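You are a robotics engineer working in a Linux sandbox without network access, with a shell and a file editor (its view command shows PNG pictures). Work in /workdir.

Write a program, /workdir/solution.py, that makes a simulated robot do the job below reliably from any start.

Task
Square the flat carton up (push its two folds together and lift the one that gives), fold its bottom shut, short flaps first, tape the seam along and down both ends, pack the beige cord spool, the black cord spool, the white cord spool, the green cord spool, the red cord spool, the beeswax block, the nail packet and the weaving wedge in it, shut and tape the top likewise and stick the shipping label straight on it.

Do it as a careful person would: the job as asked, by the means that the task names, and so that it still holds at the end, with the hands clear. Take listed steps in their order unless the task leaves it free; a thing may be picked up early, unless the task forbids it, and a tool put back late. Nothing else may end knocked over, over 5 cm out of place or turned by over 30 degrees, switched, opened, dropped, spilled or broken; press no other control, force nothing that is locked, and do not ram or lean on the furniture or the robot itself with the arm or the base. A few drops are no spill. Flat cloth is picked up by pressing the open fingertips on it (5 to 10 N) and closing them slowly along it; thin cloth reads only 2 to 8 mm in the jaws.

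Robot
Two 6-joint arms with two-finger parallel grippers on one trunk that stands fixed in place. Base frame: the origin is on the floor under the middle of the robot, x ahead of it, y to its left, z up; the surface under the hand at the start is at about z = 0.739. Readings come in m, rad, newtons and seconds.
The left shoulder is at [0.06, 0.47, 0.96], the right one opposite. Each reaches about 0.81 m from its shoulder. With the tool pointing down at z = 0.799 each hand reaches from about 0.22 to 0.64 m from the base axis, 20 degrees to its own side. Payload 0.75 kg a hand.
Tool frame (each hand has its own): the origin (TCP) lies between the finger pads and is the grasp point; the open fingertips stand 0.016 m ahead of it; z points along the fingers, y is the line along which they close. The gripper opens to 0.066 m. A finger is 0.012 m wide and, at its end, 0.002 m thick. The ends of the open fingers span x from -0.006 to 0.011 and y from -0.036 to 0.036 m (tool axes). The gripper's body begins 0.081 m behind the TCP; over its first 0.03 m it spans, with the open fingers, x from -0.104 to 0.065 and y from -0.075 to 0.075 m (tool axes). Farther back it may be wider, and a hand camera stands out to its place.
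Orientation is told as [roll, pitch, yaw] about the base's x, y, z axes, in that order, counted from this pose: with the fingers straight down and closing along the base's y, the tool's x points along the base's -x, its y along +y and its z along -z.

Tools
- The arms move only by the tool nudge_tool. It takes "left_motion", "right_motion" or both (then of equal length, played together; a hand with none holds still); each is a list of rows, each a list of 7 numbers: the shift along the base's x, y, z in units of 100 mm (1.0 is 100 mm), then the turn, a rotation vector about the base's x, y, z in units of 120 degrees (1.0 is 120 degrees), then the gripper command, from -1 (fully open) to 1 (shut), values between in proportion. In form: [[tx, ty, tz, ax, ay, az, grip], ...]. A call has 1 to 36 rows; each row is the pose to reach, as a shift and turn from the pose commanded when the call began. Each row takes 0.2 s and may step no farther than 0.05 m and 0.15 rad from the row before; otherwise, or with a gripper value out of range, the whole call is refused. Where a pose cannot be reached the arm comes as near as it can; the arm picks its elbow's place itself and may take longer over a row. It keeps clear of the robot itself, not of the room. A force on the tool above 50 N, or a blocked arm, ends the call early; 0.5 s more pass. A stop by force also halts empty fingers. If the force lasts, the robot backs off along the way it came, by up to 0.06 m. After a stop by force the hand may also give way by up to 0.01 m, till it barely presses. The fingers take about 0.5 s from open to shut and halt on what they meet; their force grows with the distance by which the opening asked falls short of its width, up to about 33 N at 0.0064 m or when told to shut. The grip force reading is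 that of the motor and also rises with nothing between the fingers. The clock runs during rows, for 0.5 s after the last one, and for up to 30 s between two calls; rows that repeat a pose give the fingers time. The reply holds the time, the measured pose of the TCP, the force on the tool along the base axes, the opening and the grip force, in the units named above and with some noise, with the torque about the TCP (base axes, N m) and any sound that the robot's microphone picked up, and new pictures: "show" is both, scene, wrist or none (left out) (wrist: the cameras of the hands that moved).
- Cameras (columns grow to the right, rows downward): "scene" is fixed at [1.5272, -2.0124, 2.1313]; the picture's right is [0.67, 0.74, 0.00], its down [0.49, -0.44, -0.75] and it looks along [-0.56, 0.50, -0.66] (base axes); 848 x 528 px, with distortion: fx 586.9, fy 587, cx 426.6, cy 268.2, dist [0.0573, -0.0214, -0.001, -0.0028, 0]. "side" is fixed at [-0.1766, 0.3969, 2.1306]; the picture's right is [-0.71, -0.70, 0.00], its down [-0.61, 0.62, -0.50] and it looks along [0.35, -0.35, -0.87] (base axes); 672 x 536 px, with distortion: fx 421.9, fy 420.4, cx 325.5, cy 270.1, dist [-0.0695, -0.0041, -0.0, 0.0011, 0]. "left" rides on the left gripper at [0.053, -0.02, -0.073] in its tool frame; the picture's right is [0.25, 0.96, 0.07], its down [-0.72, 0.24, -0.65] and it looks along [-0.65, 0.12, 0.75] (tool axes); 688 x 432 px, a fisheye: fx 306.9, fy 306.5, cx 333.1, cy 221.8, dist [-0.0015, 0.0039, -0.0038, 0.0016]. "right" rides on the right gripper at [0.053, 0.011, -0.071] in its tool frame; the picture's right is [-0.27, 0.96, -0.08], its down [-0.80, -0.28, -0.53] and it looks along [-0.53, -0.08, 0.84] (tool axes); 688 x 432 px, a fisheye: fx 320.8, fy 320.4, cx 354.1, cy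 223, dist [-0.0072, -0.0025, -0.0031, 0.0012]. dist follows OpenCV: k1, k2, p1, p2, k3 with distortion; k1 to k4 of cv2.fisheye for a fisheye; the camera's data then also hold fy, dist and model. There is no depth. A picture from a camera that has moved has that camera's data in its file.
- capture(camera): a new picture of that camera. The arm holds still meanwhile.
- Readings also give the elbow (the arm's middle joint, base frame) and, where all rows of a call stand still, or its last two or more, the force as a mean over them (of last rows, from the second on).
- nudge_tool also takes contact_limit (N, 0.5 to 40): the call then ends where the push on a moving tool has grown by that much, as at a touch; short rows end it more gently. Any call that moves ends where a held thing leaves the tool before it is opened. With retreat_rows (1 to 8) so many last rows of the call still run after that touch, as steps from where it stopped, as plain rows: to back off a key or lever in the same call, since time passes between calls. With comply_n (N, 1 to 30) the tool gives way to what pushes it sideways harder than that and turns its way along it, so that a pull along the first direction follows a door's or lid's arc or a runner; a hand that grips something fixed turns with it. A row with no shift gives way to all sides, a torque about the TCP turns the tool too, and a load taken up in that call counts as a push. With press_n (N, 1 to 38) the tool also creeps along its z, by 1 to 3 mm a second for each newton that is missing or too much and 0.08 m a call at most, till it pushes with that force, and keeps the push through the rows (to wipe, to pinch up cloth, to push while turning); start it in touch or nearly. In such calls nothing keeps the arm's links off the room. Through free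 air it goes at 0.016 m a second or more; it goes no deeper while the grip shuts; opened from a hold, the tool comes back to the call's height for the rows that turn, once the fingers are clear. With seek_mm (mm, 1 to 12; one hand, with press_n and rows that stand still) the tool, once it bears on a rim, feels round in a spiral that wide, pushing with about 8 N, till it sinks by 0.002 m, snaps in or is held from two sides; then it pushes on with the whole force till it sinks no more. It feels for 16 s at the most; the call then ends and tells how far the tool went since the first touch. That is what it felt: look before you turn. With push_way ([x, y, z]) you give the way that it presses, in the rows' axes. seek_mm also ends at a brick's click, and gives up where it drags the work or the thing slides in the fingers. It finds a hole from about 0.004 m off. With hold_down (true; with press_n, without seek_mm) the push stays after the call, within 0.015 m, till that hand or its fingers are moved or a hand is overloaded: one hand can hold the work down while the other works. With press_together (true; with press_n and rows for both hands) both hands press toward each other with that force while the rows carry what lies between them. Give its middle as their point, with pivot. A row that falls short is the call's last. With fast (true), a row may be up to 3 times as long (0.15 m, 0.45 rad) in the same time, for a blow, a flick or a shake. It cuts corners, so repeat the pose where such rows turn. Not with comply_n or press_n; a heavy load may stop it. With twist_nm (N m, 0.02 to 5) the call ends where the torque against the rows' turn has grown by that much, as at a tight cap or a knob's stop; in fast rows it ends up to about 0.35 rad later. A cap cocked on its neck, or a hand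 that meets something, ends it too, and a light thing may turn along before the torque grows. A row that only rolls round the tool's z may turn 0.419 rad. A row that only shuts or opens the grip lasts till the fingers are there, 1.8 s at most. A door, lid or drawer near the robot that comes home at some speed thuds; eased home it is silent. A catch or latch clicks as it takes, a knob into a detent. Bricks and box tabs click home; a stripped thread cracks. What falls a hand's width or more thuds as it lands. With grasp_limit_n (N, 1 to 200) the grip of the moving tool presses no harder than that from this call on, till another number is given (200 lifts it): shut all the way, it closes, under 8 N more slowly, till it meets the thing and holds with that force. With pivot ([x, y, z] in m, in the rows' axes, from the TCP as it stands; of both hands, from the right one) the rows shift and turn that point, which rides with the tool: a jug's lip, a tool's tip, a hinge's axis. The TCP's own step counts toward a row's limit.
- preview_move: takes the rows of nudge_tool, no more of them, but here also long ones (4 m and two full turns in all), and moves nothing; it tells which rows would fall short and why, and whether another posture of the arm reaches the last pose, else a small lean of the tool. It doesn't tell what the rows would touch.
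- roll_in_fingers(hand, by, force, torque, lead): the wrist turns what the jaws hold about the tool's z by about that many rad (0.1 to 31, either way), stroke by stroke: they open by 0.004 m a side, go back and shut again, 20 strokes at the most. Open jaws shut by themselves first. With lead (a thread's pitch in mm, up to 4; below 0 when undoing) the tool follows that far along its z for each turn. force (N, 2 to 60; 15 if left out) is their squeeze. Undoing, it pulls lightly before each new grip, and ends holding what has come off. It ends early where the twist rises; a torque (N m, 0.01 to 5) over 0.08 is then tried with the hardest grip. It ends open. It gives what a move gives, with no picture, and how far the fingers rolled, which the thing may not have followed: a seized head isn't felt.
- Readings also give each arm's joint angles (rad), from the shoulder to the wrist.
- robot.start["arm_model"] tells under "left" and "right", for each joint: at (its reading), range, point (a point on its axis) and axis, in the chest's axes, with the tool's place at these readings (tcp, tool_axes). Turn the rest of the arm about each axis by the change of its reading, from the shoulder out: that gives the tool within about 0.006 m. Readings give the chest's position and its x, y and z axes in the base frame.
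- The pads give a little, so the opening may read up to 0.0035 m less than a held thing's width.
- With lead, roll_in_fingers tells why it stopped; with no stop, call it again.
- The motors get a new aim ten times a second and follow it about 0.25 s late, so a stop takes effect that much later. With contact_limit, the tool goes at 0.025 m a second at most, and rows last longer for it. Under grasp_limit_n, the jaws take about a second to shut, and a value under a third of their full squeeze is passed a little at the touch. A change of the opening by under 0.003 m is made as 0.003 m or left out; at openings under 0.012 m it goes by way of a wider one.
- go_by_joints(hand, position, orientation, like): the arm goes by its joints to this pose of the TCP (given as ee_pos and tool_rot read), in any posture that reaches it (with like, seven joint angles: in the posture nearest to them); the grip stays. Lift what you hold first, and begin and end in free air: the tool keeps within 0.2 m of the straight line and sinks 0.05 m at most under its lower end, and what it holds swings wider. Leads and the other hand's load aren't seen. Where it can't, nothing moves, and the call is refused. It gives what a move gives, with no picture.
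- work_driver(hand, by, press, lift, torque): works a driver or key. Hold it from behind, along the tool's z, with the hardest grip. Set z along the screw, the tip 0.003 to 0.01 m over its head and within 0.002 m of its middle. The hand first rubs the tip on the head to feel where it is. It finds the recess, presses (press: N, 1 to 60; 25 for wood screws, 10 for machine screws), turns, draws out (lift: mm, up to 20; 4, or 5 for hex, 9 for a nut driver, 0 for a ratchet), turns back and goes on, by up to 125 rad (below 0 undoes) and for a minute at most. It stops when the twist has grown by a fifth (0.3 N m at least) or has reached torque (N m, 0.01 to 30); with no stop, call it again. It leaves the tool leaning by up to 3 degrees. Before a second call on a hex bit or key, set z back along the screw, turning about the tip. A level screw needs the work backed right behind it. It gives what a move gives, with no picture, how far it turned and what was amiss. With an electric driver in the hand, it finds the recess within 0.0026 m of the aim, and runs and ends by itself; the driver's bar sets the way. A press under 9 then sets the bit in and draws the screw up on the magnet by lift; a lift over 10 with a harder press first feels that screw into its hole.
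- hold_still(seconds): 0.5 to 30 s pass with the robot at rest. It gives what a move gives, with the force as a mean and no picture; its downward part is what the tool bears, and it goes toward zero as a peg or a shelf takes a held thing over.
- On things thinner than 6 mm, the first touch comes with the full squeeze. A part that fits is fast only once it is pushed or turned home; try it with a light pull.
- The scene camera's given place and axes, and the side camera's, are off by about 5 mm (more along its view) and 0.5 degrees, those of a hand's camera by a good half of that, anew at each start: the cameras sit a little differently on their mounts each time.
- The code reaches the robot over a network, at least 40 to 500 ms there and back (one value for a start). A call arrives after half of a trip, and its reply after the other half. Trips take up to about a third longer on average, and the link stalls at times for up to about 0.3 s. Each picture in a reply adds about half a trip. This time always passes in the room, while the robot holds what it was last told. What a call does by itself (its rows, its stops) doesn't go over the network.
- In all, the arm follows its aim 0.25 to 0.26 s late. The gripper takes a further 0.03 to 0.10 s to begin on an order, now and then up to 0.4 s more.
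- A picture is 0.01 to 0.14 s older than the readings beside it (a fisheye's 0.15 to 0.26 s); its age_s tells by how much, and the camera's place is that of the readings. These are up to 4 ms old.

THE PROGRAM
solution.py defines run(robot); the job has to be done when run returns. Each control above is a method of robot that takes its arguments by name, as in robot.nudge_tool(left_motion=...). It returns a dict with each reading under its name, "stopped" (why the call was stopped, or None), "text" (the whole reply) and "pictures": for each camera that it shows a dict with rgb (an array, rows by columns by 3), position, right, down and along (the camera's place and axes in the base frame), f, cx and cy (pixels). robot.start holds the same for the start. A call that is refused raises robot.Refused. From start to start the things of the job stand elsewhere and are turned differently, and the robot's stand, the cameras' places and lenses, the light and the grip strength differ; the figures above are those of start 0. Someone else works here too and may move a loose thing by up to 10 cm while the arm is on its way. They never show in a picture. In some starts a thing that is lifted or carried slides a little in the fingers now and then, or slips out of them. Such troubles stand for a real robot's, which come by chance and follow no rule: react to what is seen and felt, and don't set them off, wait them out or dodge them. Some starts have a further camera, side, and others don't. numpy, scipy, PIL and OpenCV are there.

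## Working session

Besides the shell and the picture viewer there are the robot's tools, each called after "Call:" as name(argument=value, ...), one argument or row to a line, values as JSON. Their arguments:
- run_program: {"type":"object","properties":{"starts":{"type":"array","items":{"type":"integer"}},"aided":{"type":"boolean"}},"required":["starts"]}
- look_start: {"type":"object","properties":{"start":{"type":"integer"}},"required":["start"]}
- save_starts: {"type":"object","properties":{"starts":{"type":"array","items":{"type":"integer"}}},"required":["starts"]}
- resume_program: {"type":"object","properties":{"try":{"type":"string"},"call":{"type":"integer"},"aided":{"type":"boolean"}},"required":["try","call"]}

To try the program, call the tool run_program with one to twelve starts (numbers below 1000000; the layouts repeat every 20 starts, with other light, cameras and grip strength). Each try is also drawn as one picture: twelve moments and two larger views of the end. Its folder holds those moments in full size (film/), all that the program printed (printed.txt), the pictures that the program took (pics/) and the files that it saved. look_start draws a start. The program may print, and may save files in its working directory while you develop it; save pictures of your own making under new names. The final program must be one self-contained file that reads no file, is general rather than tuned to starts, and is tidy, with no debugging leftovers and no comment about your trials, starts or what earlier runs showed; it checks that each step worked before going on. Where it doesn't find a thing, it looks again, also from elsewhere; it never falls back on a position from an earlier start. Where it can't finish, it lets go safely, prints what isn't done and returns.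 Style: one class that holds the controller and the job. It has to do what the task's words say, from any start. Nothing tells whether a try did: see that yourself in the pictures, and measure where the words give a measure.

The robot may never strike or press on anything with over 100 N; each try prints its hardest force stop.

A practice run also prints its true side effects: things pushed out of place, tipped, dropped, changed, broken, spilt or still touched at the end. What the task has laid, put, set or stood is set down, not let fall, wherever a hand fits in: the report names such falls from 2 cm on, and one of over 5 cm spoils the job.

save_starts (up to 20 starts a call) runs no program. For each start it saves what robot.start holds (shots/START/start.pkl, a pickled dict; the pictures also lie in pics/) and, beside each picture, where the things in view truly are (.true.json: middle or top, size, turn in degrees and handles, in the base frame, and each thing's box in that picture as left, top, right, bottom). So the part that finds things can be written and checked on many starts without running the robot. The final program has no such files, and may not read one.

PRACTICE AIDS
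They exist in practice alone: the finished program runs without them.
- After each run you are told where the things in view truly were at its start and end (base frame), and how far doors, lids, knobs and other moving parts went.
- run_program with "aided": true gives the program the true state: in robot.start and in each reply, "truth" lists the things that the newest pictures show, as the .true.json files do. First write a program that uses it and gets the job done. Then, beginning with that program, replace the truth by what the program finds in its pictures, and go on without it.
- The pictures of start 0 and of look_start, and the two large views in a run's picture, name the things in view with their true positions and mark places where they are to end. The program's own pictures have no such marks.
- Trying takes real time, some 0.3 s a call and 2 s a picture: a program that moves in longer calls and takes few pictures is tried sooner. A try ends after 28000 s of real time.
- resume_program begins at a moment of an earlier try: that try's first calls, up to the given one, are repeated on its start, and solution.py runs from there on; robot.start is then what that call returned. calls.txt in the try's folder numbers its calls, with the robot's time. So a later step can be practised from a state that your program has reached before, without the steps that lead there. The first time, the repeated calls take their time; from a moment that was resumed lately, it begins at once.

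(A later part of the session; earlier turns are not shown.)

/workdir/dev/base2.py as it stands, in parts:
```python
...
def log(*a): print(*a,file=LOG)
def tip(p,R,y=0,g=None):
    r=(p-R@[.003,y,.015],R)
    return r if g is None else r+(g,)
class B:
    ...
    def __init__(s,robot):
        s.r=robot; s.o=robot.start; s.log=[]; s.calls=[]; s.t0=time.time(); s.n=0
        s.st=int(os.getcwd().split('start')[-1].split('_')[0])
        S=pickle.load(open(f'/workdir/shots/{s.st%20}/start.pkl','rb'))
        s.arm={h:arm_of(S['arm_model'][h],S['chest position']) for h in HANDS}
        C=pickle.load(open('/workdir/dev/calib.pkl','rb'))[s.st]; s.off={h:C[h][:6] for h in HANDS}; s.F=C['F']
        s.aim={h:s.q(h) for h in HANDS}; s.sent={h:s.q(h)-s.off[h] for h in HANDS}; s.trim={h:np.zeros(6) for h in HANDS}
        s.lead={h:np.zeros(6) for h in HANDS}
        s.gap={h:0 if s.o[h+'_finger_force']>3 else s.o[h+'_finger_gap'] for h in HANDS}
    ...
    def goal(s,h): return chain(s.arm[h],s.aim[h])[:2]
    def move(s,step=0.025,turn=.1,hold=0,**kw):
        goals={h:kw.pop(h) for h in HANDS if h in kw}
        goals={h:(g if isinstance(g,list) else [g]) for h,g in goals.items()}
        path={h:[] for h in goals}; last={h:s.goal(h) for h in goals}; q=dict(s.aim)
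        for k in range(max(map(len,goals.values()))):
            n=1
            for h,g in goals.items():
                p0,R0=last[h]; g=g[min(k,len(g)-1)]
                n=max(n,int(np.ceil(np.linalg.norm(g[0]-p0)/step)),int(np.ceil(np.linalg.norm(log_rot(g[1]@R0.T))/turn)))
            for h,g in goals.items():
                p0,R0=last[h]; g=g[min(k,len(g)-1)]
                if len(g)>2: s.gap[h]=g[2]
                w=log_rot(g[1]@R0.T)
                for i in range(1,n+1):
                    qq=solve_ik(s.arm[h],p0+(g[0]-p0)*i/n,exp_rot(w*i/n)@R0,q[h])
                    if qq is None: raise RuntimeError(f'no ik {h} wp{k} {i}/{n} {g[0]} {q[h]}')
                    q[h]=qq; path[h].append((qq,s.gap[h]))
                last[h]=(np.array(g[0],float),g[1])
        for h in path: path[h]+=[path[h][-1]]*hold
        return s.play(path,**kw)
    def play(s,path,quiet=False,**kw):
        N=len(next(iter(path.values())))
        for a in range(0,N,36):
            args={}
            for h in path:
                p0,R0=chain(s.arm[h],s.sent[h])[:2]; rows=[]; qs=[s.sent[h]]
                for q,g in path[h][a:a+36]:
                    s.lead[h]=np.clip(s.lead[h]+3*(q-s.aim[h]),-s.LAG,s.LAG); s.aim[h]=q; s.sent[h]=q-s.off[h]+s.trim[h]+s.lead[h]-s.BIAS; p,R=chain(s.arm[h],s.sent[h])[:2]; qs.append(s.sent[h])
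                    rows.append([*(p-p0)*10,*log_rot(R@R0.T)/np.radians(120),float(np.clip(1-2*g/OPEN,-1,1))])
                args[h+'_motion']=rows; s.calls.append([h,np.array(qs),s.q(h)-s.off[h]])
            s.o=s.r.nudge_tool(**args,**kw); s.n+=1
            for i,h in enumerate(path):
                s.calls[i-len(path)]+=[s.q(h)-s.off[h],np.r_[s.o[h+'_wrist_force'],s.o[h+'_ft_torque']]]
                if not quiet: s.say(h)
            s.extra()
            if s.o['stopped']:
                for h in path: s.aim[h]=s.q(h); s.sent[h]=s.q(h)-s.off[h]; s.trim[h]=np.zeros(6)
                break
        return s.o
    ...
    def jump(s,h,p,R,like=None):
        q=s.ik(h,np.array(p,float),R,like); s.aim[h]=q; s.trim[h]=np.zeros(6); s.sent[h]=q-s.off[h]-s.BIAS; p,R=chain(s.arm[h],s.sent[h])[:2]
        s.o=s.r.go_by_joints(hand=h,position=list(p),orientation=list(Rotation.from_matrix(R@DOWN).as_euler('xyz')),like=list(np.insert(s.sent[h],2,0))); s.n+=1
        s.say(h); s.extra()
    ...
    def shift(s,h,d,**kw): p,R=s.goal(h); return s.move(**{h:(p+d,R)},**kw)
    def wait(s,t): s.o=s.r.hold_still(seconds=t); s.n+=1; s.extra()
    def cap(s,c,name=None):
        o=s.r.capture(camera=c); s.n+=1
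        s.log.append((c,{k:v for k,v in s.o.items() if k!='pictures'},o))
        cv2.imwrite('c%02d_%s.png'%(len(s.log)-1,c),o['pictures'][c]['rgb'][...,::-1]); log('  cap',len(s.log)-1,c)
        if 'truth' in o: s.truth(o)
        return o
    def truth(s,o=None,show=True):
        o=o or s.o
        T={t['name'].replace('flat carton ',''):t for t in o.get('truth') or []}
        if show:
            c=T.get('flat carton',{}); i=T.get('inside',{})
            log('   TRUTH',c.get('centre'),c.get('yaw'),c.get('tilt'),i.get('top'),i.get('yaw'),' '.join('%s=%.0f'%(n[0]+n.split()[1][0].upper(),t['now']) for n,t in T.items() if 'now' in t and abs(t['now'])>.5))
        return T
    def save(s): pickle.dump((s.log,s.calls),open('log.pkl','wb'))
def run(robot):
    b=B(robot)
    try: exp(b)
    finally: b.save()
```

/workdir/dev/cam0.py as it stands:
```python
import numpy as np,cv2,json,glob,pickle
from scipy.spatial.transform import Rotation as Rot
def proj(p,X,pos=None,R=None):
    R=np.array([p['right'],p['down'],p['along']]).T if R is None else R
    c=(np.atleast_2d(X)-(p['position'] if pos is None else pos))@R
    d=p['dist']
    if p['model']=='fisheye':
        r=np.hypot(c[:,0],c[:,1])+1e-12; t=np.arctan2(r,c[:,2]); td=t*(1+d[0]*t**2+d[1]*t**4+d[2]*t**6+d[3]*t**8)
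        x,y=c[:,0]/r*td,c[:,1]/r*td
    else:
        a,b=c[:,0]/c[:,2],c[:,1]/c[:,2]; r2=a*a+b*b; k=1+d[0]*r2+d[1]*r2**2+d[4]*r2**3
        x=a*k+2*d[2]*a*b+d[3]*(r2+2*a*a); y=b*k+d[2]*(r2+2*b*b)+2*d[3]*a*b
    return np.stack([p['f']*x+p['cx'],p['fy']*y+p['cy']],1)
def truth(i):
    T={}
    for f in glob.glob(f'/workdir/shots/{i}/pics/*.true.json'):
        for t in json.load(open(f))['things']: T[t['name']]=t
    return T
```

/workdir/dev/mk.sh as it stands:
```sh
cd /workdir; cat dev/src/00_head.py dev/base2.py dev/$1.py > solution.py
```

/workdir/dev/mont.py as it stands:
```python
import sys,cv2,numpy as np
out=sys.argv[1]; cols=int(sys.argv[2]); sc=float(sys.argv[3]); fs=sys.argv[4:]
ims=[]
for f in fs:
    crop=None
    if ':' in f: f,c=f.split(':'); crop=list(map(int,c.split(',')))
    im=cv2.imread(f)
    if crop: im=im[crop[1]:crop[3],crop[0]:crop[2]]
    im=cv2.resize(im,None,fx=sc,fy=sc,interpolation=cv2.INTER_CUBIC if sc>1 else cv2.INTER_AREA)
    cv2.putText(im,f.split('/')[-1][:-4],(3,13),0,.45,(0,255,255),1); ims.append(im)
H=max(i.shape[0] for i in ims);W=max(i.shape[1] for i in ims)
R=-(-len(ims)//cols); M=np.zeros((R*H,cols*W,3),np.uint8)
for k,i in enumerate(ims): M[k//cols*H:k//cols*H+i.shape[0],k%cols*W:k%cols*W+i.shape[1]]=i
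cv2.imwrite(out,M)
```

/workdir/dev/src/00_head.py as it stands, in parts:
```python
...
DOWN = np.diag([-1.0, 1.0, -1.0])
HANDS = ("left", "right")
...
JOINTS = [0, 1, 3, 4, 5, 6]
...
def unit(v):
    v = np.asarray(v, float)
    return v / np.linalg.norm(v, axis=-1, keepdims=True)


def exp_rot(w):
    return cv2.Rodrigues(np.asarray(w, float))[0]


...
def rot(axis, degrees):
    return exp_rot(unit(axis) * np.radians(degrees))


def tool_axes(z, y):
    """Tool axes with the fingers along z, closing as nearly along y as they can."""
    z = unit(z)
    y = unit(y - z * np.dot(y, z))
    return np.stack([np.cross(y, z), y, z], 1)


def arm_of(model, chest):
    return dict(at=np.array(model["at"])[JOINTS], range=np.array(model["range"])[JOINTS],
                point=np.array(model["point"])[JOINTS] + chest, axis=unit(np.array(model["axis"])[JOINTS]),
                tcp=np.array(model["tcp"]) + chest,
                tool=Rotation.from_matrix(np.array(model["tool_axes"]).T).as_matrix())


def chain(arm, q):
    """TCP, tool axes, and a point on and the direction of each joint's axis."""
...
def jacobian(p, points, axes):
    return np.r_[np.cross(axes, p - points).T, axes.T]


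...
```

```bash
cd /workdir; D=$(ls -d runs/* | tail -1); cat $D/log.txt; python3 dev/mont.py pics/a.png 3 .75 $D/c*t.png
```

```text
#1 l t2 [0.445 0.249 0.816] e [-1  3  3] [ 0.1  0.1 -0.2] F [-4  1  2] gap66 q [ 0.3  0.5  1.8  0.6  0.8 -0.2]
#2 r t5 [ 0.422 -0.216  0.807] e [ 0  1 -5] [0.1 0.5 0.4] F [ 4  2 -4] gap66 q [ 0.4  0.5  1.9  0.8  0.7 -0.2]
#3 l t7 [0.446 0.234 0.755] e [ 2 -1  2] [-0.  -0.3 -0.1] F [-5  2  4] gap0 q [ 0.4  0.6  1.8  0.7  0.7 -0.3]
#3 r t7 [ 0.424 -0.205  0.762] e [2 0 1] [ 0.3 -0.4 -0.4] F [-3 -2  3] gap0 q [ 0.4  0.6  1.9  1.   0.6 -0.4]
#8 l t14 [0.447 0.234 0.755] e [ 2 -1  1] [-0.3 -0.3 -0. ] F [ 6 -4  7] gap0 q [ 0.4  0.6  1.8  0.8  0.7 -0.3]
#8 r t14 [ 0.422 -0.205  0.76 ] e [0 0 0] [-0.3 -0.   0.2] F [-4 -1  2] gap0 q [ 0.4  0.6  1.9  1.   0.6 -0.3]
  cap 0 left
   TRUTH [0.435, 0.1, 0.741] -93.0 0 [0.39, 0.102, 0.828] -93.0 lW=2 bW=178
  cap 1 right
   TRUTH [0.435, 0.1, 0.741] -93.0 0 [0.39, 0.102, 0.828] -93.0 lW=2 rW=2 bW=178
  cap 2 side
   TRUTH [0.435, 0.1, 0.741] -93.0 0 [0.39, 0.102, 0.828] -93.0 lW=2 rW=2 bW=178
#12 l t18 [0.447 0.234 0.754] e [2 7 1] [ 0.1 -0.1  0.1] F [-2  3 10] gap0 q [ 0.4  0.6  1.8  0.7  0.7 -0.3]
#12 r t18 [ 0.422 -0.199  0.761] e [-1 -1  0] [-0.3  0.1  0.3] F [-3 -2  3] gap0 q [ 0.4  0.6  1.9  1.   0.6 -0.3]
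#13 l t19 [0.447 0.234 0.754] e [2 7 1] [0.3 0.2 0.4] F [-1  6  7] gap0 q [ 0.4  0.6  1.8  0.7  0.7 -0.3]
#13 r t19 [ 0.421 -0.193  0.761] e [-2  4  1] [-0.2  0.3  0.5] F [-2 -2  2] gap0 q [ 0.5  0.6  1.9  1.   0.6 -0.3]
   TRUTH [0.435, 0.106, 0.741] -93.0 0 [0.39, 0.108, 0.828] -93.0 lW=2 rW=2 bW=178
#14 l t21 [0.447 0.233 0.754] e [2 7 1] [0.1 0.1 0.4] F [2 7 5] gap0 q [ 0.4  0.6  1.8  0.7  0.7 -0.3]
#14 r t21 [ 0.422 -0.194  0.762] e [0 3 1] [0.3 0.3 0.2] F [-2 -7  2] gap0 q [ 0.4  0.6  1.9  1.   0.6 -0.3]
   TRUTH [0.435, 0.105, 0.741] -93.0 0 [0.39, 0.107, 0.828] -93.0 lW=2 rW=2 bW=178
#15 l t22 [0.447 0.233 0.755] e [3 6 1] [-0.1  0.2  0.6] F [-1 11  5] gap0 q [ 0.4  0.6  1.8  0.7  0.7 -0.3]
#15 r t22 [ 0.425 -0.195  0.763] e [3 2 2] [ 0.4 -0.2 -0.1] F [-4 -9  2] gap0 q [ 0.4  0.6  1.9  1.   0.6 -0.3]
   TRUTH [0.435, 0.105, 0.741] -92.0 0 [0.391, 0.107, 0.828] -92.0 lW=2 rW=2 bW=178
#16 l t24 [0.447 0.232 0.754] e [3 6 1] [-0.2  0.3  0.9] F [ 1 14  3] gap0 q [ 0.4  0.6  1.8  0.7  0.7 -0.3]
#16 r t24 [ 0.425 -0.195  0.763] e [3 2 2] [ 0.7  0.  -0.4] F [ -3 -14   3] gap0 q [ 0.4  0.6  1.9  1.   0.6 -0.3]
   TRUTH [0.436, 0.104, 0.741] -92.0 0 [0.391, 0.106, 0.828] -92.0 lW=3 rW=3 bW=177
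#17 l t25 [0.447 0.232 0.755] e [3 5 1] [-0.3  0.4  1. ] F [-1 17  3] gap0 q [ 0.4  0.6  1.8  0.8  0.7 -0.3]
#17 r t25 [ 0.428 -0.195  0.765] e [6 2 4] [ 0.9  0.  -0.9] F [ -4 -16   2] gap0 q [ 0.4  0.6  1.9  1.   0.6 -0.3]
   TRUTH [0.436, 0.104, 0.741] -92.0 0 [0.392, 0.105, 0.828] -92.0 lW=3 rW=3 bW=177
#18 l t27 [0.447 0.23  0.755] e [3 4 1] [-0.8  0.5  1.2] F [-2 20  2] gap0 q [ 0.4  0.6  1.8  0.8  0.7 -0.3]
#18 r t27 [ 0.43  -0.197  0.765] e [7 0 4] [ 0.9 -0.2 -1. ] F [ -5 -21   2] gap0 q [ 0.4  0.6  1.9  1.   0.6 -0.3]
   TRUTH [0.437, 0.103, 0.741] -92.0 0 [0.393, 0.104, 0.828] -92.0 lW=3 rW=3 bW=177
#19 r t29 [ 0.432 -0.196  0.775] e [10  2  6] [ 1.7 -0.5 -1.3] F [  5 -16  -4] gap0 q [ 0.4  0.6  1.9  1.   0.6 -0.3]
   TRUTH [0.438, 0.103, 0.741] -91.0 0 [0.393, 0.104, 0.828] -91.0 lW=7 rW=7 bW=173
#20 r t31 [ 0.431 -0.196  0.784] e [8 2 8] [ 1.6  0.1 -1.7] F [  5 -13  -4] gap0 q [ 0.4  0.6  1.9  1.   0.6 -0.3]
   TRUTH [0.437, 0.102, 0.741] -91.0 0 [0.393, 0.103, 0.828] -91.0 lW=10 rW=10 bW=170
#21 r t33 [ 0.429 -0.194  0.794] e [ 7  4 10] [ 1.8 -0.1 -1.4] F [  5 -14  -3] gap0 q [ 0.4  0.5  1.9  0.9  0.6 -0.2]
   TRUTH [0.437, 0.102, 0.741] -92.0 0 [0.392, 0.103, 0.828] -92.0 lW=13 rW=13 bW=167
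  cap 3 left
   TRUTH [0.437, 0.102, 0.741] -92.0 0 [0.392, 0.103, 0.828] -92.0 lW=13 rW=13 bW=167
  cap 4 right
   TRUTH [0.437, 0.102, 0.741] -92.0 0 [0.392, 0.103, 0.828] -92.0 lW=13 rW=13 bW=167
#24 r t36 [ 0.431 -0.197  0.769] e [8 1 8] [ 1.5 -0.3 -1.2] F [ -3 -20   4] gap0 q [ 0.4  0.6  1.9  1.   0.6 -0.3]
#25 l t38 [0.448 0.23  0.754] e [3 4 1] [-1.   0.6  1.7] F [ 0 14  8] gap0 q [ 0.4  0.6  1.8  0.8  0.7 -0.3]
#25 r t38 [ 0.433 -0.198  0.768] e [10  0  8] [ 1.6 -0.6 -1.6] F [ -2 -13   3] gap0 q [ 0.4  0.6  1.9  1.   0.6 -0.3]
#26 l t39 [0.448 0.23  0.754] e [3 4 1] [-0.6  0.5  1.4] F [-5  9  7] gap0 q [ 0.4  0.6  1.8  0.8  0.7 -0.3]
#26 r t39 [ 0.431 -0.198  0.765] e [ 9 -1  4] [ 0.9 -0.5 -1.3] F [-2 -8  3] gap0 q [ 0.4  0.6  1.9  1.   0.6 -0.3]
#27 l t40 [0.448 0.23  0.754] e [4 4 1] [-0.1  0.1  0.6] F [-4  3  8] gap0 q [ 0.4  0.6  1.8  0.7  0.7 -0.3]
#27 r t40 [ 0.428 -0.199  0.761] e [ 6 -1  1] [ 0.2 -0.6 -0.4] F [-1 -2  2] gap0 q [ 0.4  0.6  1.9  1.   0.6 -0.3]
#28 l t42 [0.447 0.246 0.832] e [1 0 0] [ 0.1 -0.3  0.2] F [ 6 -3 -4] gap0 q [ 0.3  0.4  1.8  0.6  0.8 -0.1]
#28 r t42 [ 0.421 -0.218  0.872] e [-1 -1  0] [-0.1 -0.1  0. ] F [ 0  1 -3] gap0 q [ 0.4  0.3  1.9  0.7  0.8 -0. ]
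  cap 5 side
   TRUTH [0.438, 0.102, 0.741] -92.0 0 [0.393, 0.103, 0.828] -92.0 lW=2 rW=2
[[ 0.602 -0.421  0.678]
 [-0.798 -0.317  0.512]
 [ 0.    -0.85  -0.527]]
```

View /workdir/pics/a.png

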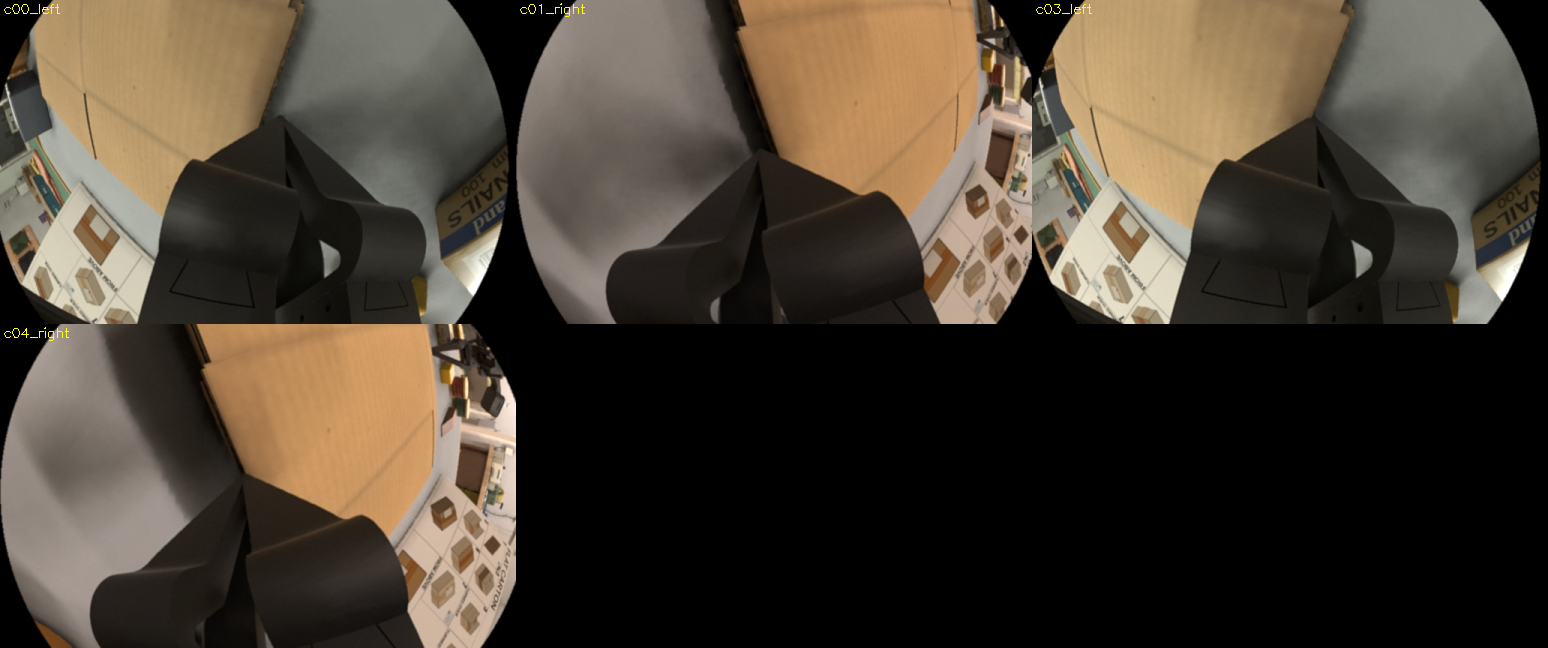

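```bash
cd /workdir
cat > dev/t3.py <<'E'
import sys; sys.path.insert(0,'/workdir/dev')
from cam0 import *
exec(open('/workdir/dev/src/00_head.py').read())
np.set_printoptions(precision=3,suppress=True,linewidth=200)
S=pickle.load(open('shots/0/start.pkl','rb'))
arm={h:arm_of(S['arm_model'][h],S['chest position']) for h in HANDS}
L,C=pickle.load(open(sys.argv[1]+'/log.pkl','rb'))
for h in HANDS:
    T=[];E=[]
    for c in C:
        if c[0]==h and len(c)>4:
            p,R,P,A=chain(arm[h],c[3]); T.append(jacobian(p,P,A).T@c[4]); E.append(c[3]-c[1][-1])
    T=np.array(T);E=np.array(E)
    for j in range(6):
        w=np.polyfit(T[:,j],E[:,j],1); print(h,j,'K %.0f bias %.1f res %.1f range %.2f'%(1/w[0],w[1]*1000,(E[:,j]-np.polyval(w,T[:,j])).std()*1000,T[:,j].std()))
E
python3 dev/t3.py runs/006_start0
```

```text
left 0 K 77 bias -3.6 res 4.9 range 2.48
left 1 K 396 bias 8.7 res 5.4 range 1.52
left 2 K 313 bias 5.8 res 3.4 range 1.91
left 3 K 57 bias -1.1 res 4.8 range 0.98
left 4 K 123 bias -2.6 res 2.0 range 0.68
left 5 K 39 bias 2.6 res 4.7 range 0.09
right 0 K 80 bias -4.6 res 5.1 range 2.69
right 1 K 91 bias 6.8 res 5.1 range 0.86
right 2 K 344 bias 9.4 res 3.4 range 1.37
right 3 K 56 bias 0.9 res 5.7 range 0.73
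right 4 K 199 bias -4.1 res 3.1 range 0.79
right 5 K 36 bias -1.6 res 6.6 range 0.12
```

```bash
cd /workdir; python3 - <<'E'
s=open('dev/base2.py').read()
s=s.replace("s.lead={h","s.push={h:np.zeros(3) for h in HANDS}; s.lead={h")
s=s.replace("""                if len(g)>2: s.gap[h]=g[2]
""","""                if len(g)>2 and g[2] is not None: s.gap[h]=g[2]
                f0=s.push[h]
                if len(g)>3: s.push[h]=np.array(g[3],float)
""")
s=s.replace("path[h].append((qq,s.gap[h]))","path[h].append((qq,s.gap[h],f0+(s.push[h]-f0)*i/n))")
s=s.replace("for q,g in path[h][a:a+36]:\n","for q,g,*f in path[h][a:a+36]:\n                    p,R,P,A=chain(s.arm[h],q); ff=jacobian(p+.012*R[:,2],P,A)[:3].T@(f[0] if f else s.push[h])/s.K\n")
s=s.replace("+s.lead[h]-s.BIAS;","+s.lead[h]-s.BIAS+ff;")
s=s.replace("    LAG=","    K=np.array([78,230,280,56,130,30.]); LAG=")
s=s.replace("def tip(p,R,y=0,g=None):\n    r=(p-R@[.003,y,.015],R)\n    return r if g is None else r+(g,)","def tip(p,R,y=0,g=None,f=None):\n    r=(p-R@[.003,y,.015],R)\n    return r+(g,f) if f is not None else r if g is None else r+(g,)")
s=s.replace("""    def save(s):""","""    def mark(s,name):
        pickle.dump({k:v for k,v in s.__dict__.items() if k not in('r','o','log','calls')},open(f'/workdir/dev/mark_{name}.pkl','wb')); log('MARK',name,s.n)
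    def load(s,name): s.__dict__.update(pickle.load(open(f'/workdir/dev/mark_{name}.pkl','rb')))
    def save(s):""")
s=s.replace("""    try: exp(b)
""","""    try: exp(b)
    except Exception as e:
        import traceback; log(traceback.format_exc()[-700:])
""")
open('dev/base2.py','w').write(s)
E
cat > dev/e5.py <<'E'
def exp(b):
    c,u,v=b.F; A=c+.12*v; C=c-.29*v
    RL=tool_axes(-Z-.5*v,v); RR=tool_axes(-Z+.6*v,v)
    b.jump('left',*tip(A+.02*v+.06*Z,RL)); b.jump('right',*tip(C-.02*v+.06*Z,RR))
    b.move(left=tip(A+.008*v+.003*Z,RL,g=0),right=tip(C-.008*v+.009*Z,RR,g=0),step=.01)
    b.move(left=tip(A+.002*Z,RL),right=tip(C+.009*Z,RR),step=.003)
    b.move(left=tip(A+.002*Z,RL,f=-18*v-2*Z),right=tip(C+.009*Z,RR,f=18*v),hold=3); b.truth()
    def at(a,F):
        a=np.radians(a); P=c-.12*v+.004*Z+.17*(-v*np.cos(a)+Z*np.sin(a)); d=unit(A-P)
        RL=tool_axes(-Z-max(.5,np.tan(a-np.radians(42)))*v,v); RR=tool_axes(-Z+(.6+.4*a)*v,v)
        return tip(A+.002*Z+.002*v,RL,f=-F*(d@v)*v-2*Z),tip(P,RR,f=F*d)
    def arc(L):
        W=[at(*x) for x in L]; b.move(left=[w[0] for w in W],right=[w[1] for w in W],step=.004); b.truth()
    arc([(6,18),(12,15)])
    arc([(20,10),(30,7),(40,6),(50,5)]); b.cap('side')
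    arc([(60,5),(70,5),(80,5)]); b.cap('left');b.cap('right'); b.cap('side')
    arc([(90,5)]); b.mark('sq90')
    b.move(right=(*b.goal('right'),0,[0,0,0]),left=(*b.goal('left'),0,[0,0,0]))
    for k in range(3): b.shift('right',-.025*v,step=.005); b.truth()
    b.wait(5); b.truth(); b.wait(20); b.cap('side'); b.cap('right')
E
sh dev/mk.sh e5
```

```text
(no output)
```

Call:
run_program(
  starts=[0],
  aided=true,
)

```text
start 0: the program ran to its end; ended at 66 s after 21 calls; force stops 0; side effects: mo carton left is still touched; mo nails is still touched; picture: runs/007_start0/film.png
truly, at the start (base frame, m): flat carton middle [0.435, 0.1, 0.741], turned -93.0 degrees; beige cord spool middle [0.423, 0.411, 0.761], turned -72.0 degrees; flat carton inside top [0.39, 0.102, 0.828], turned -93.0 degrees; black cord spool middle [0.318, 0.325, 0.761], turned -52.0 degrees; white cord spool middle [0.34, 0.416, 0.761], turned 34.0 degrees; green cord spool middle [0.618, 0.433, 0.761], turned 58.0 degrees; red cord spool middle [0.554, 0.403, 0.761], turned 98.0 degrees; beeswax block middle [0.501, 0.32, 0.751], turned -81.0 degrees; nail packet middle [0.411, 0.338, 0.755], turned -13.0 degrees; weaving wedge middle [0.619, 0.325, 0.749], turned -83.0 degrees; shipping label middle [0.565, -0.292, 0.814], turned -93.0 degrees; flat carton back bottom flap middle [0.332, -0.065, 0.751], turned to 0.0 degrees (shut 90.0, open 0.0); flat carton front bottom flap middle [0.341, 0.105, 0.741], turned to 0.0 degrees (shut 90.0, open 0.0); flat carton left bottom flap middle [0.347, 0.14, 0.748], turned to 0.0 degrees (shut 90.0, open 0.0); flat carton back wall middle [0.426, -0.07, 0.751], turned to 178.0 degrees (shut 90.0, open 0.0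); flat carton left wall middle [0.436, 0.135, 0.748], turned to 2.0 degrees (shut 90.0, open 0.0)
truly, at the end (base frame, m): flat carton middle [0.438, 0.095, 0.753], turned -95.0 degrees; beige cord spool middle [0.423, 0.411, 0.761], turned -72.0 degrees; flat carton inside top [0.393, 0.09, 0.839], turned -95.0 degrees; black cord spool middle [0.318, 0.325, 0.761], turned -52.0 degrees; white cord spool middle [0.34, 0.416, 0.761], turned 34.0 degrees; green cord spool middle [0.618, 0.433, 0.761], turned 58.0 degrees; red cord spool middle [0.554, 0.403, 0.761], turned 98.0 degrees; beeswax block middle [0.501, 0.32, 0.751], turned -81.0 degrees; nail packet middle [0.419, 0.335, 0.754], turned -12.0 degrees; weaving wedge middle [0.619, 0.325, 0.749], turned -83.0 degrees; shipping label middle [0.565, -0.292, 0.814], turned -93.0 degrees; flat carton left wall middle [0.442, 0.14, 0.808], turned to 33.6 degrees (shut 90.0, open 0.0); flat carton back wall middle [0.425, -0.055, 0.836], turned to 146.4 degrees (shut 90.0, open 0.0); flat carton left top flap middle [0.531, 0.132, 0.808], turned to 0.0 degrees (shut 90.0, open 0.0); flat carton back top flap middle [0.519, -0.063, 0.836], turned to 0.0 degrees (shut 90.0, open 0.0); flat carton left bottom flap middle [0.352, 0.147, 0.808], turned to 0.0 degrees (shut 90.0, open 0.0)
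truly, parts that move: flat carton back bottom flap turns from 90 (shut) to 0 (open) degrees: 0 at the start, 0 to 0 on the way, 0 at the end; flat carton front bottom flap turns from 90 (shut) to 0 (open) degrees: 0 at the start, 0 to 0 on the way, 0 at the end; flat carton left bottom flap turns from 90 (shut) to 0 (open) degrees: 0 at the start, 0 to 0 on the way, 0 at the end; flat carton back wall turns from 90 (shut) to 0 (open) degrees: 178 at the start, 95.9 to 178 on the way, 146.4 at the end; flat carton left wall turns from 90 (shut) to 0 (open) degrees: 2 at the start, 2 to 99.9 on the way, 33.6 at the end; flat carton left top flap turns from 90 (shut) to 0 (open) degrees: 0 at the start, 0 to 0 on the way, 0 at the end; flat carton front top flap turns from 90 (shut) to 0 (open) degrees: 0 at the start, 0 to 0.1 on the way, 0.1 at the end; flat carton back top flap turns from 90 (shut) to 0 (open) degrees: 0 at the start, 0 to 0 on the way, 0 at the end
```

```bash
cd /workdir; D=$(ls -d runs/* | tail -1); tail -n +7 $D/log.txt; python3 dev/mont.py pics/a.png 3 .6 $D/c*.png
```

```text
#5 l t10 [0.45  0.228 0.755] e [5 1 0] [-0.  -0.8  0.7] F [ 2 19  2] gap0 q [ 0.4  0.6  1.8  0.7  0.7 -0.3]
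#5 r t10 [ 0.427 -0.198  0.761] e [4 0 0] [-0.2 -0.7 -0.3] F [ -6 -22   3] gap0 q [ 0.4  0.6  1.9  1.   0.6 -0.3]
   TRUTH [0.437, 0.101, 0.741] -93.0 0 [0.393, 0.103, 0.828] -93.0 lW=2 bW=178
#6 l t13 [0.448 0.228 0.754] e [3 0 0] [-0.2 -0.5 -0.1] F [-1 14  1] gap0 q [ 0.4  0.6  1.8  0.8  0.7 -0.3]
#6 r t13 [ 0.423 -0.195  0.789] e [ 0 -1 -1] [-0.1  0.4 -0.2] F [  3 -13  -4] gap0 q [ 0.4  0.5  1.9  1.   0.6 -0.3]
   TRUTH [0.434, 0.101, 0.741] -93.0 0 [0.389, 0.103, 0.828] -93.0 lW=12 bW=168
#7 l t20 [0.447 0.228 0.754] e [2 0 0] [-0.2 -0.1  0.4] F [0 3 5] gap0 q [ 0.4  0.6  1.8  0.8  0.7 -0.3]
#7 r t20 [ 0.428 -0.14   0.885] e [2 0 1] [-0.1  0.1 -0.1] F [ 1 -3 -1] gap0 q [ 0.5  0.4  1.8  1.   0.8 -0.2]
   TRUTH [0.434, 0.1, 0.741] -93.0 0 [0.39, 0.102, 0.828] -93.0 lW=51 bW=129
  cap 0 side
   TRUTH [0.434, 0.1, 0.741] -93.0 0 [0.39, 0.102, 0.828] -93.0 lW=51 bW=129
#9 l t26 [0.447 0.23  0.758] e [ 2 -1  5] [0.1 0.3 0.8] F [-2  4 15] gap0 q [ 0.3  0.7  1.8  1.   0.8 -0.6]
#9 r t26 [ 0.43  -0.058  0.921] e [0 3 1] [ 0.2 -0.1 -0.2] F [-3 -6  5] gap0 q [ 0.6  0.5  1.6  1.1  0.7 -0. ]
   TRUTH [0.432, 0.098, 0.745] -93.0 2 [0.388, 0.098, 0.831] -93.0 lW=84 bW=96
  cap 1 left
   TRUTH [0.432, 0.098, 0.745] -93.0 2 [0.388, 0.098, 0.831] -93.0 lW=84 bW=96
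  cap 2 right
   TRUTH [0.432, 0.098, 0.745] -93.0 2 [0.388, 0.098, 0.831] -93.0 lW=84 rW=84
  cap 3 side
   TRUTH [0.432, 0.098, 0.745] -93.0 2 [0.388, 0.098, 0.831] -93.0 lW=84 rW=84
#13 l t31 [0.455 0.228 0.777] e [10 -4 26] [-0.9  1.6  3.8] F [-10   6  42] gap0 q [ 0.2  0.7  1.8  1.3  0.9 -0.7]
#13 r t31 [ 0.429 -0.027  0.922] e [-2  4  0] [0.  0.2 0.2] F [-2 -4  3] gap0 q [ 0.7  0.5  1.6  1.1  0.7 -0. ]
   TRUTH [0.434, 0.096, 0.755] -96.0 7 [0.389, 0.09, 0.841] -96.0 lW=100 rW=100
MARK sq90 13
#14 l t32 [0.455 0.228 0.777] e [10 -5 26] [-1.4  1.6  3.6] F [-11   3  40] gap0 q [ 0.2  0.7  1.8  1.3  0.9 -0.7]
#14 r t32 [ 0.431 -0.029  0.922] e [0 3 0] [ 0.1  0.2 -0.2] F [-4 -4  2] gap0 q [ 0.7  0.5  1.6  1.1  0.7 -0. ]
#15 r t34 [ 0.43  -0.058  0.921] e [ 0 -1 -1] [-0.1  0.  -0. ] F [ 6  4 -1] gap0 q [ 0.6  0.5  1.6  1.1  0.7 -0.1]
   TRUTH [0.437, 0.096, 0.755] -95.0 7 [0.392, 0.089, 0.842] -95.0 lW=90 rW=90
#16 r t36 [ 0.429 -0.083  0.919] e [ 0 -1 -4] [-0.2  0.  -0.2] F [ 5  4 -2] gap0 q [ 0.6  0.4  1.7  1.1  0.8 -0.2]
   TRUTH [0.437, 0.095, 0.755] -95.0 7 [0.392, 0.089, 0.841] -95.0 lW=81 rW=81
#17 r t38 [ 0.427 -0.107  0.922] e [-1  0 -1] [-0.1  0.3 -0.2] F [ 6  4 -3] gap0 q [ 0.5  0.4  1.8  1.2  0.8 -0.2]
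   TRUTH [0.438, 0.095, 0.753] -95.0 6 [0.392, 0.09, 0.839] -95.0 lW=34 bW=146
   TRUTH [0.438, 0.095, 0.753] -95.0 6 [0.393, 0.09, 0.839] -95.0 lW=34 bW=146
  cap 4 side
   TRUTH [0.438, 0.095, 0.753] -95.0 6 [0.393, 0.09, 0.839] -95.0 lW=34 bW=146
  cap 5 right
   TRUTH [0.438, 0.095, 0.753] -95.0 6 [0.393, 0.09, 0.839] -95.0 lW=34 bW=146
```

View /workdir/pics/a.png

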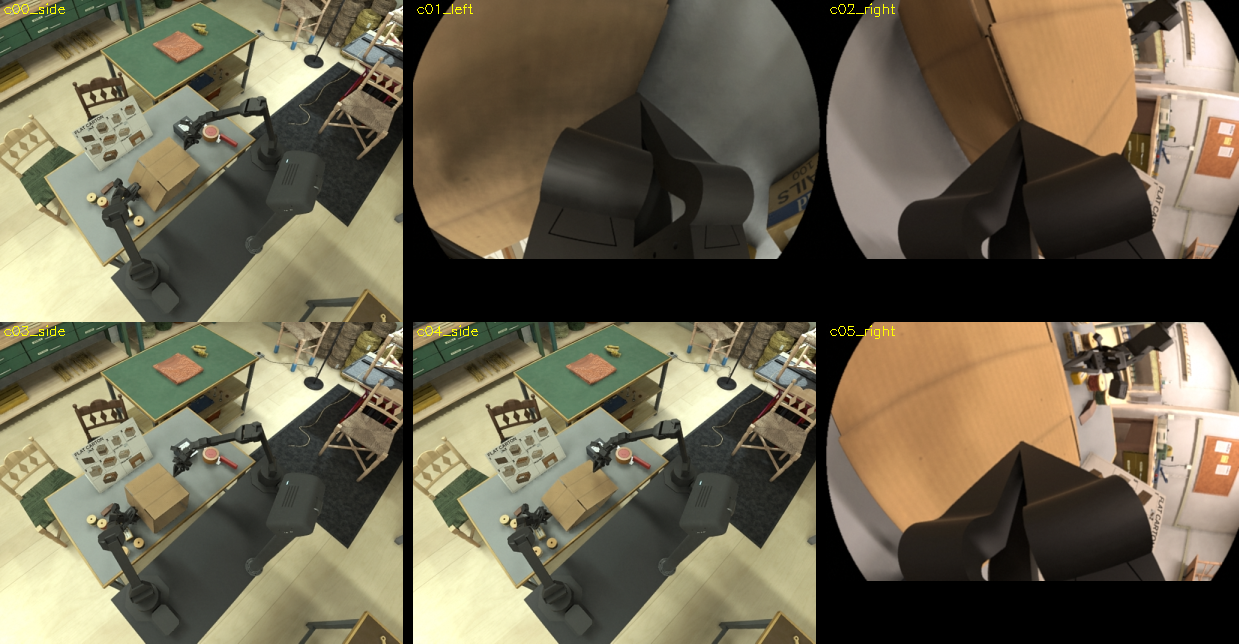

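```bash
cd /workdir
cat > dev/v.py <<'E'
import sys; sys.path.insert(0,'/workdir/dev')
from cam0 import *
exec(open('/workdir/dev/src/00_head.py').read())
np.set_printoptions(precision=4,suppress=True,linewidth=200)
def last(): return sorted(glob.glob('/workdir/runs/*'))[-1]
class V:
    def __init__(s,d=None):
        d=d or last(); st=int(d.split('start')[-1].split('_')[0]); s.L,s.C=pickle.load(open(d+'/log.pkl','rb'))
        S=pickle.load(open(f'/workdir/shots/{st}/start.pkl','rb')); s.cal=pickle.load(open('/workdir/dev/calib.pkl','rb'))[st]
        s.arm={h:arm_of(S['arm_model'][h],S['chest position']) for h in HANDS}
    def tool(s,i,h): return chain(s.arm[h],np.array(s.L[i][1][h+'_joint angles'])[JOINTS]+s.cal[h][:6])[:2]
    def cam(s,i):
        h,o,c=s.L[i]; p=c['pictures'][h]; Rc=np.array([p['right'],p['down'],p['along']]).T
        if h not in HANDS: return p,p['position'],Rc
        q=np.array(o[h+'_joint angles'])[JOINTS]; a,R=chain(s.arm[h],q)[:2]
        z=s.cal[h]; a2,R2=s.tool(i,h)
        return p,a2+R2@(R.T@(p['position']-a)+z[6:9]),R2@exp_rot(z[9:])@R.T@Rc
    def ortho(s,i,o,right,up,w,h,sc,grid=20,gamma=1):
        p,pos,R=s.cam(i); U,W=np.meshgrid((np.arange(w)-w//2)/sc/1000,(h//2-np.arange(h))/sc/1000)
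        P=(o+U[...,None]*right+W[...,None]*up).reshape(-1,3)
        m=proj(p,P,pos,R).reshape(h,w,2).astype(np.float32)
        im=cv2.remap(p['rgb'][...,::-1],m[...,0],m[...,1],cv2.INTER_CUBIC); im=(255*(im/255.)**gamma).astype(np.uint8)
        for x in range(-30*grid,30*grid,grid):
            for z in range(-30*grid,30*grid,grid): cv2.circle(im,(int(w//2+x*sc),int(h//2+z*sc)),1,(255,0,0) if x==0 or z==0 else (0,255,255),-1)
        return im
E
cat > dev/e6.py <<'E'
def exp(b):
    b.jump('right',[.33,-.42,.92],rot(Y,15)@DOWN); b.cap('right')
    log([t for t in b.log[-1][2]['truth'] if 'gun' in t['name']])
    b.move(right=([.43,-.42,.88],rot(Y,20)@DOWN)); b.cap('right')
    b.move(right=([.52,-.41,.84],rot(Y,20)@DOWN)); b.cap('right')
    b.move(right=([.50,-.46,.84],rot(Z,70)@rot(Y,15)@DOWN)); b.cap('right')
    b.move(right=([.46,-.51,.80],rot(Z,90)@DOWN)); b.cap('right')
    b.move(right=([.34,-.53,.79],rot(Z,90)@rot(Y,-10)@DOWN)); b.cap('right')
    b.move(right=([.34,-.53,.9],rot(Z,90)@DOWN))
    b.move(right=([.33,-.36,.88],rot(Z,-90)@DOWN))
    b.move(right=([.33,-.36,.80],rot(Z,-90)@DOWN)); b.cap('right')
E
sh dev/mk.sh e6
```

```text
(no output)
```

Call:
run_program(
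  starts=[0],
  aided=true,
)

```text
start 0: the program ran to its end; ended at 29 s after 16 calls; force stops 0; side effects: none; picture: runs/008_start0/film.png
truly, at the start (base frame, m): flat carton middle [0.435, 0.1, 0.741], turned -93.0 degrees; beige cord spool middle [0.423, 0.411, 0.761], turned -72.0 degrees; flat carton inside top [0.39, 0.102, 0.828], turned -93.0 degrees; black cord spool middle [0.318, 0.325, 0.761], turned -52.0 degrees; white cord spool middle [0.34, 0.416, 0.761], turned 34.0 degrees; green cord spool middle [0.618, 0.433, 0.761], turned 58.0 degrees; red cord spool middle [0.554, 0.403, 0.761], turned 98.0 degrees; beeswax block middle [0.501, 0.32, 0.751], turned -81.0 degrees; nail packet middle [0.411, 0.338, 0.755], turned -13.0 degrees; weaving wedge middle [0.619, 0.325, 0.749], turned -83.0 degrees; shipping label middle [0.565, -0.292, 0.814], turned -93.0 degrees; flat carton back bottom flap middle [0.332, -0.065, 0.751], turned to 0.0 degrees (shut 90.0, open 0.0); flat carton front bottom flap middle [0.341, 0.105, 0.741], turned to 0.0 degrees (shut 90.0, open 0.0); flat carton left bottom flap middle [0.347, 0.14, 0.748], turned to 0.0 degrees (shut 90.0, open 0.0); flat carton back wall middle [0.426, -0.07, 0.751], turned to 178.0 degrees (shut 90.0, open 0.0); flat carton left wall middle [0.436, 0.135, 0.748], turned to 2.0 degrees (shut 90.0, open 0.0)
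truly, at the end (base frame, m): flat carton middle [0.435, 0.1, 0.741], turned -93.0 degrees; beige cord spool middle [0.423, 0.411, 0.761], turned -72.0 degrees; flat carton inside top [0.39, 0.102, 0.828], turned -93.0 degrees; black cord spool middle [0.318, 0.325, 0.761], turned -52.0 degrees; white cord spool middle [0.34, 0.416, 0.761], turned 34.0 degrees; green cord spool middle [0.618, 0.433, 0.761], turned 58.0 degrees; red cord spool middle [0.554, 0.403, 0.761], turned 98.0 degrees; beeswax block middle [0.501, 0.32, 0.751], turned -81.0 degrees; nail packet middle [0.411, 0.338, 0.755], turned -13.0 degrees; weaving wedge middle [0.619, 0.325, 0.749], turned -83.0 degrees; shipping label middle [0.565, -0.292, 0.814], turned -93.0 degrees; red tape gun middle [0.413, -0.401, 0.768], turned 7.0 degrees; label feeder middle [0.591, -0.294, 0.777], turned -93.0 degrees; flat carton back bottom flap middle [0.332, -0.065, 0.751], turned to 0.0 degrees (shut 90.0, open 0.0); flat carton back wall middle [0.426, -0.07, 0.751], turned to 178.0 degrees (shut 90.0, open 0.0); flat carton back top flap middle [0.52, -0.075, 0.751], turned to 0.0 degrees (shut 90.0, open 0.0)
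truly, parts that move: flat carton back bottom flap turns from 90 (shut) to 0 (open) degrees: 0 at the start, 0 to 0 on the way, 0 at the end; flat carton front bottom flap turns from 90 (shut) to 0 (open) degrees: 0 at the start, 0 to 0 on the way, 0 at the end; flat carton left bottom flap turns from 90 (shut) to 0 (open) degrees: 0 at the start, 0 to 0 on the way, 0 at the end; flat carton back wall turns from 90 (shut) to 0 (open) degrees: 178 at the start, 178 to 178 on the way, 178 at the end; flat carton left wall turns from 90 (shut) to 0 (open) degrees: 2 at the start, 2 to 2 on the way, 2 at the end; flat carton right bottom flap turns from 90 (shut) to 0 (open) degrees: -0 at the start, -0 to -0 on the way, -0 at the end; flat carton right wall turns from 90 (shut) to 0 (open) degrees: 2 at the start, 2 to 2 on the way, 2 at the end; flat carton right top flap turns from 90 (shut) to 0 (open) degrees: -0 at the start, -0 to -0 on the way, -0 at the end
```

```bash
cd /workdir; D=$(ls -d runs/* | tail -1); grep gun $D/log.txt; cat > dev/t4.py <<'E'
from v import *
s=V()
a=[s.ortho(1,np.array([.4,-.4,.739+z]),X,Y,720,360,2) for z in(.054,.002)]
b=[s.ortho(i,np.array([.53,-.4,.739+z]),X,Y,360,360,4,10,.7) for i,z in((2,.054),(3,.054),(3,.002),(2,.002))]
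c=[cv2.resize(s.L[i][2]['pictures']['right']['rgb'][::-1,::-1,::-1],(480,300)) for i in(4,5,6)]
cv2.imwrite('/workdir/pics/a.png',np.vstack([np.hstack(a),np.hstack(b),np.hstack(c)]))
E
python3 dev/t4.py
```

```text
[{'name': 'red tape gun', 'centre': [0.413, -0.401, 0.768], 'size': [0.307, 0.125, 0.058], 'yaw': 7.0, 'tilt': 0, 'foot_top_z': [0.739, 0.797], 'handles': [[0.322, -0.429, 0.768]]}]
```

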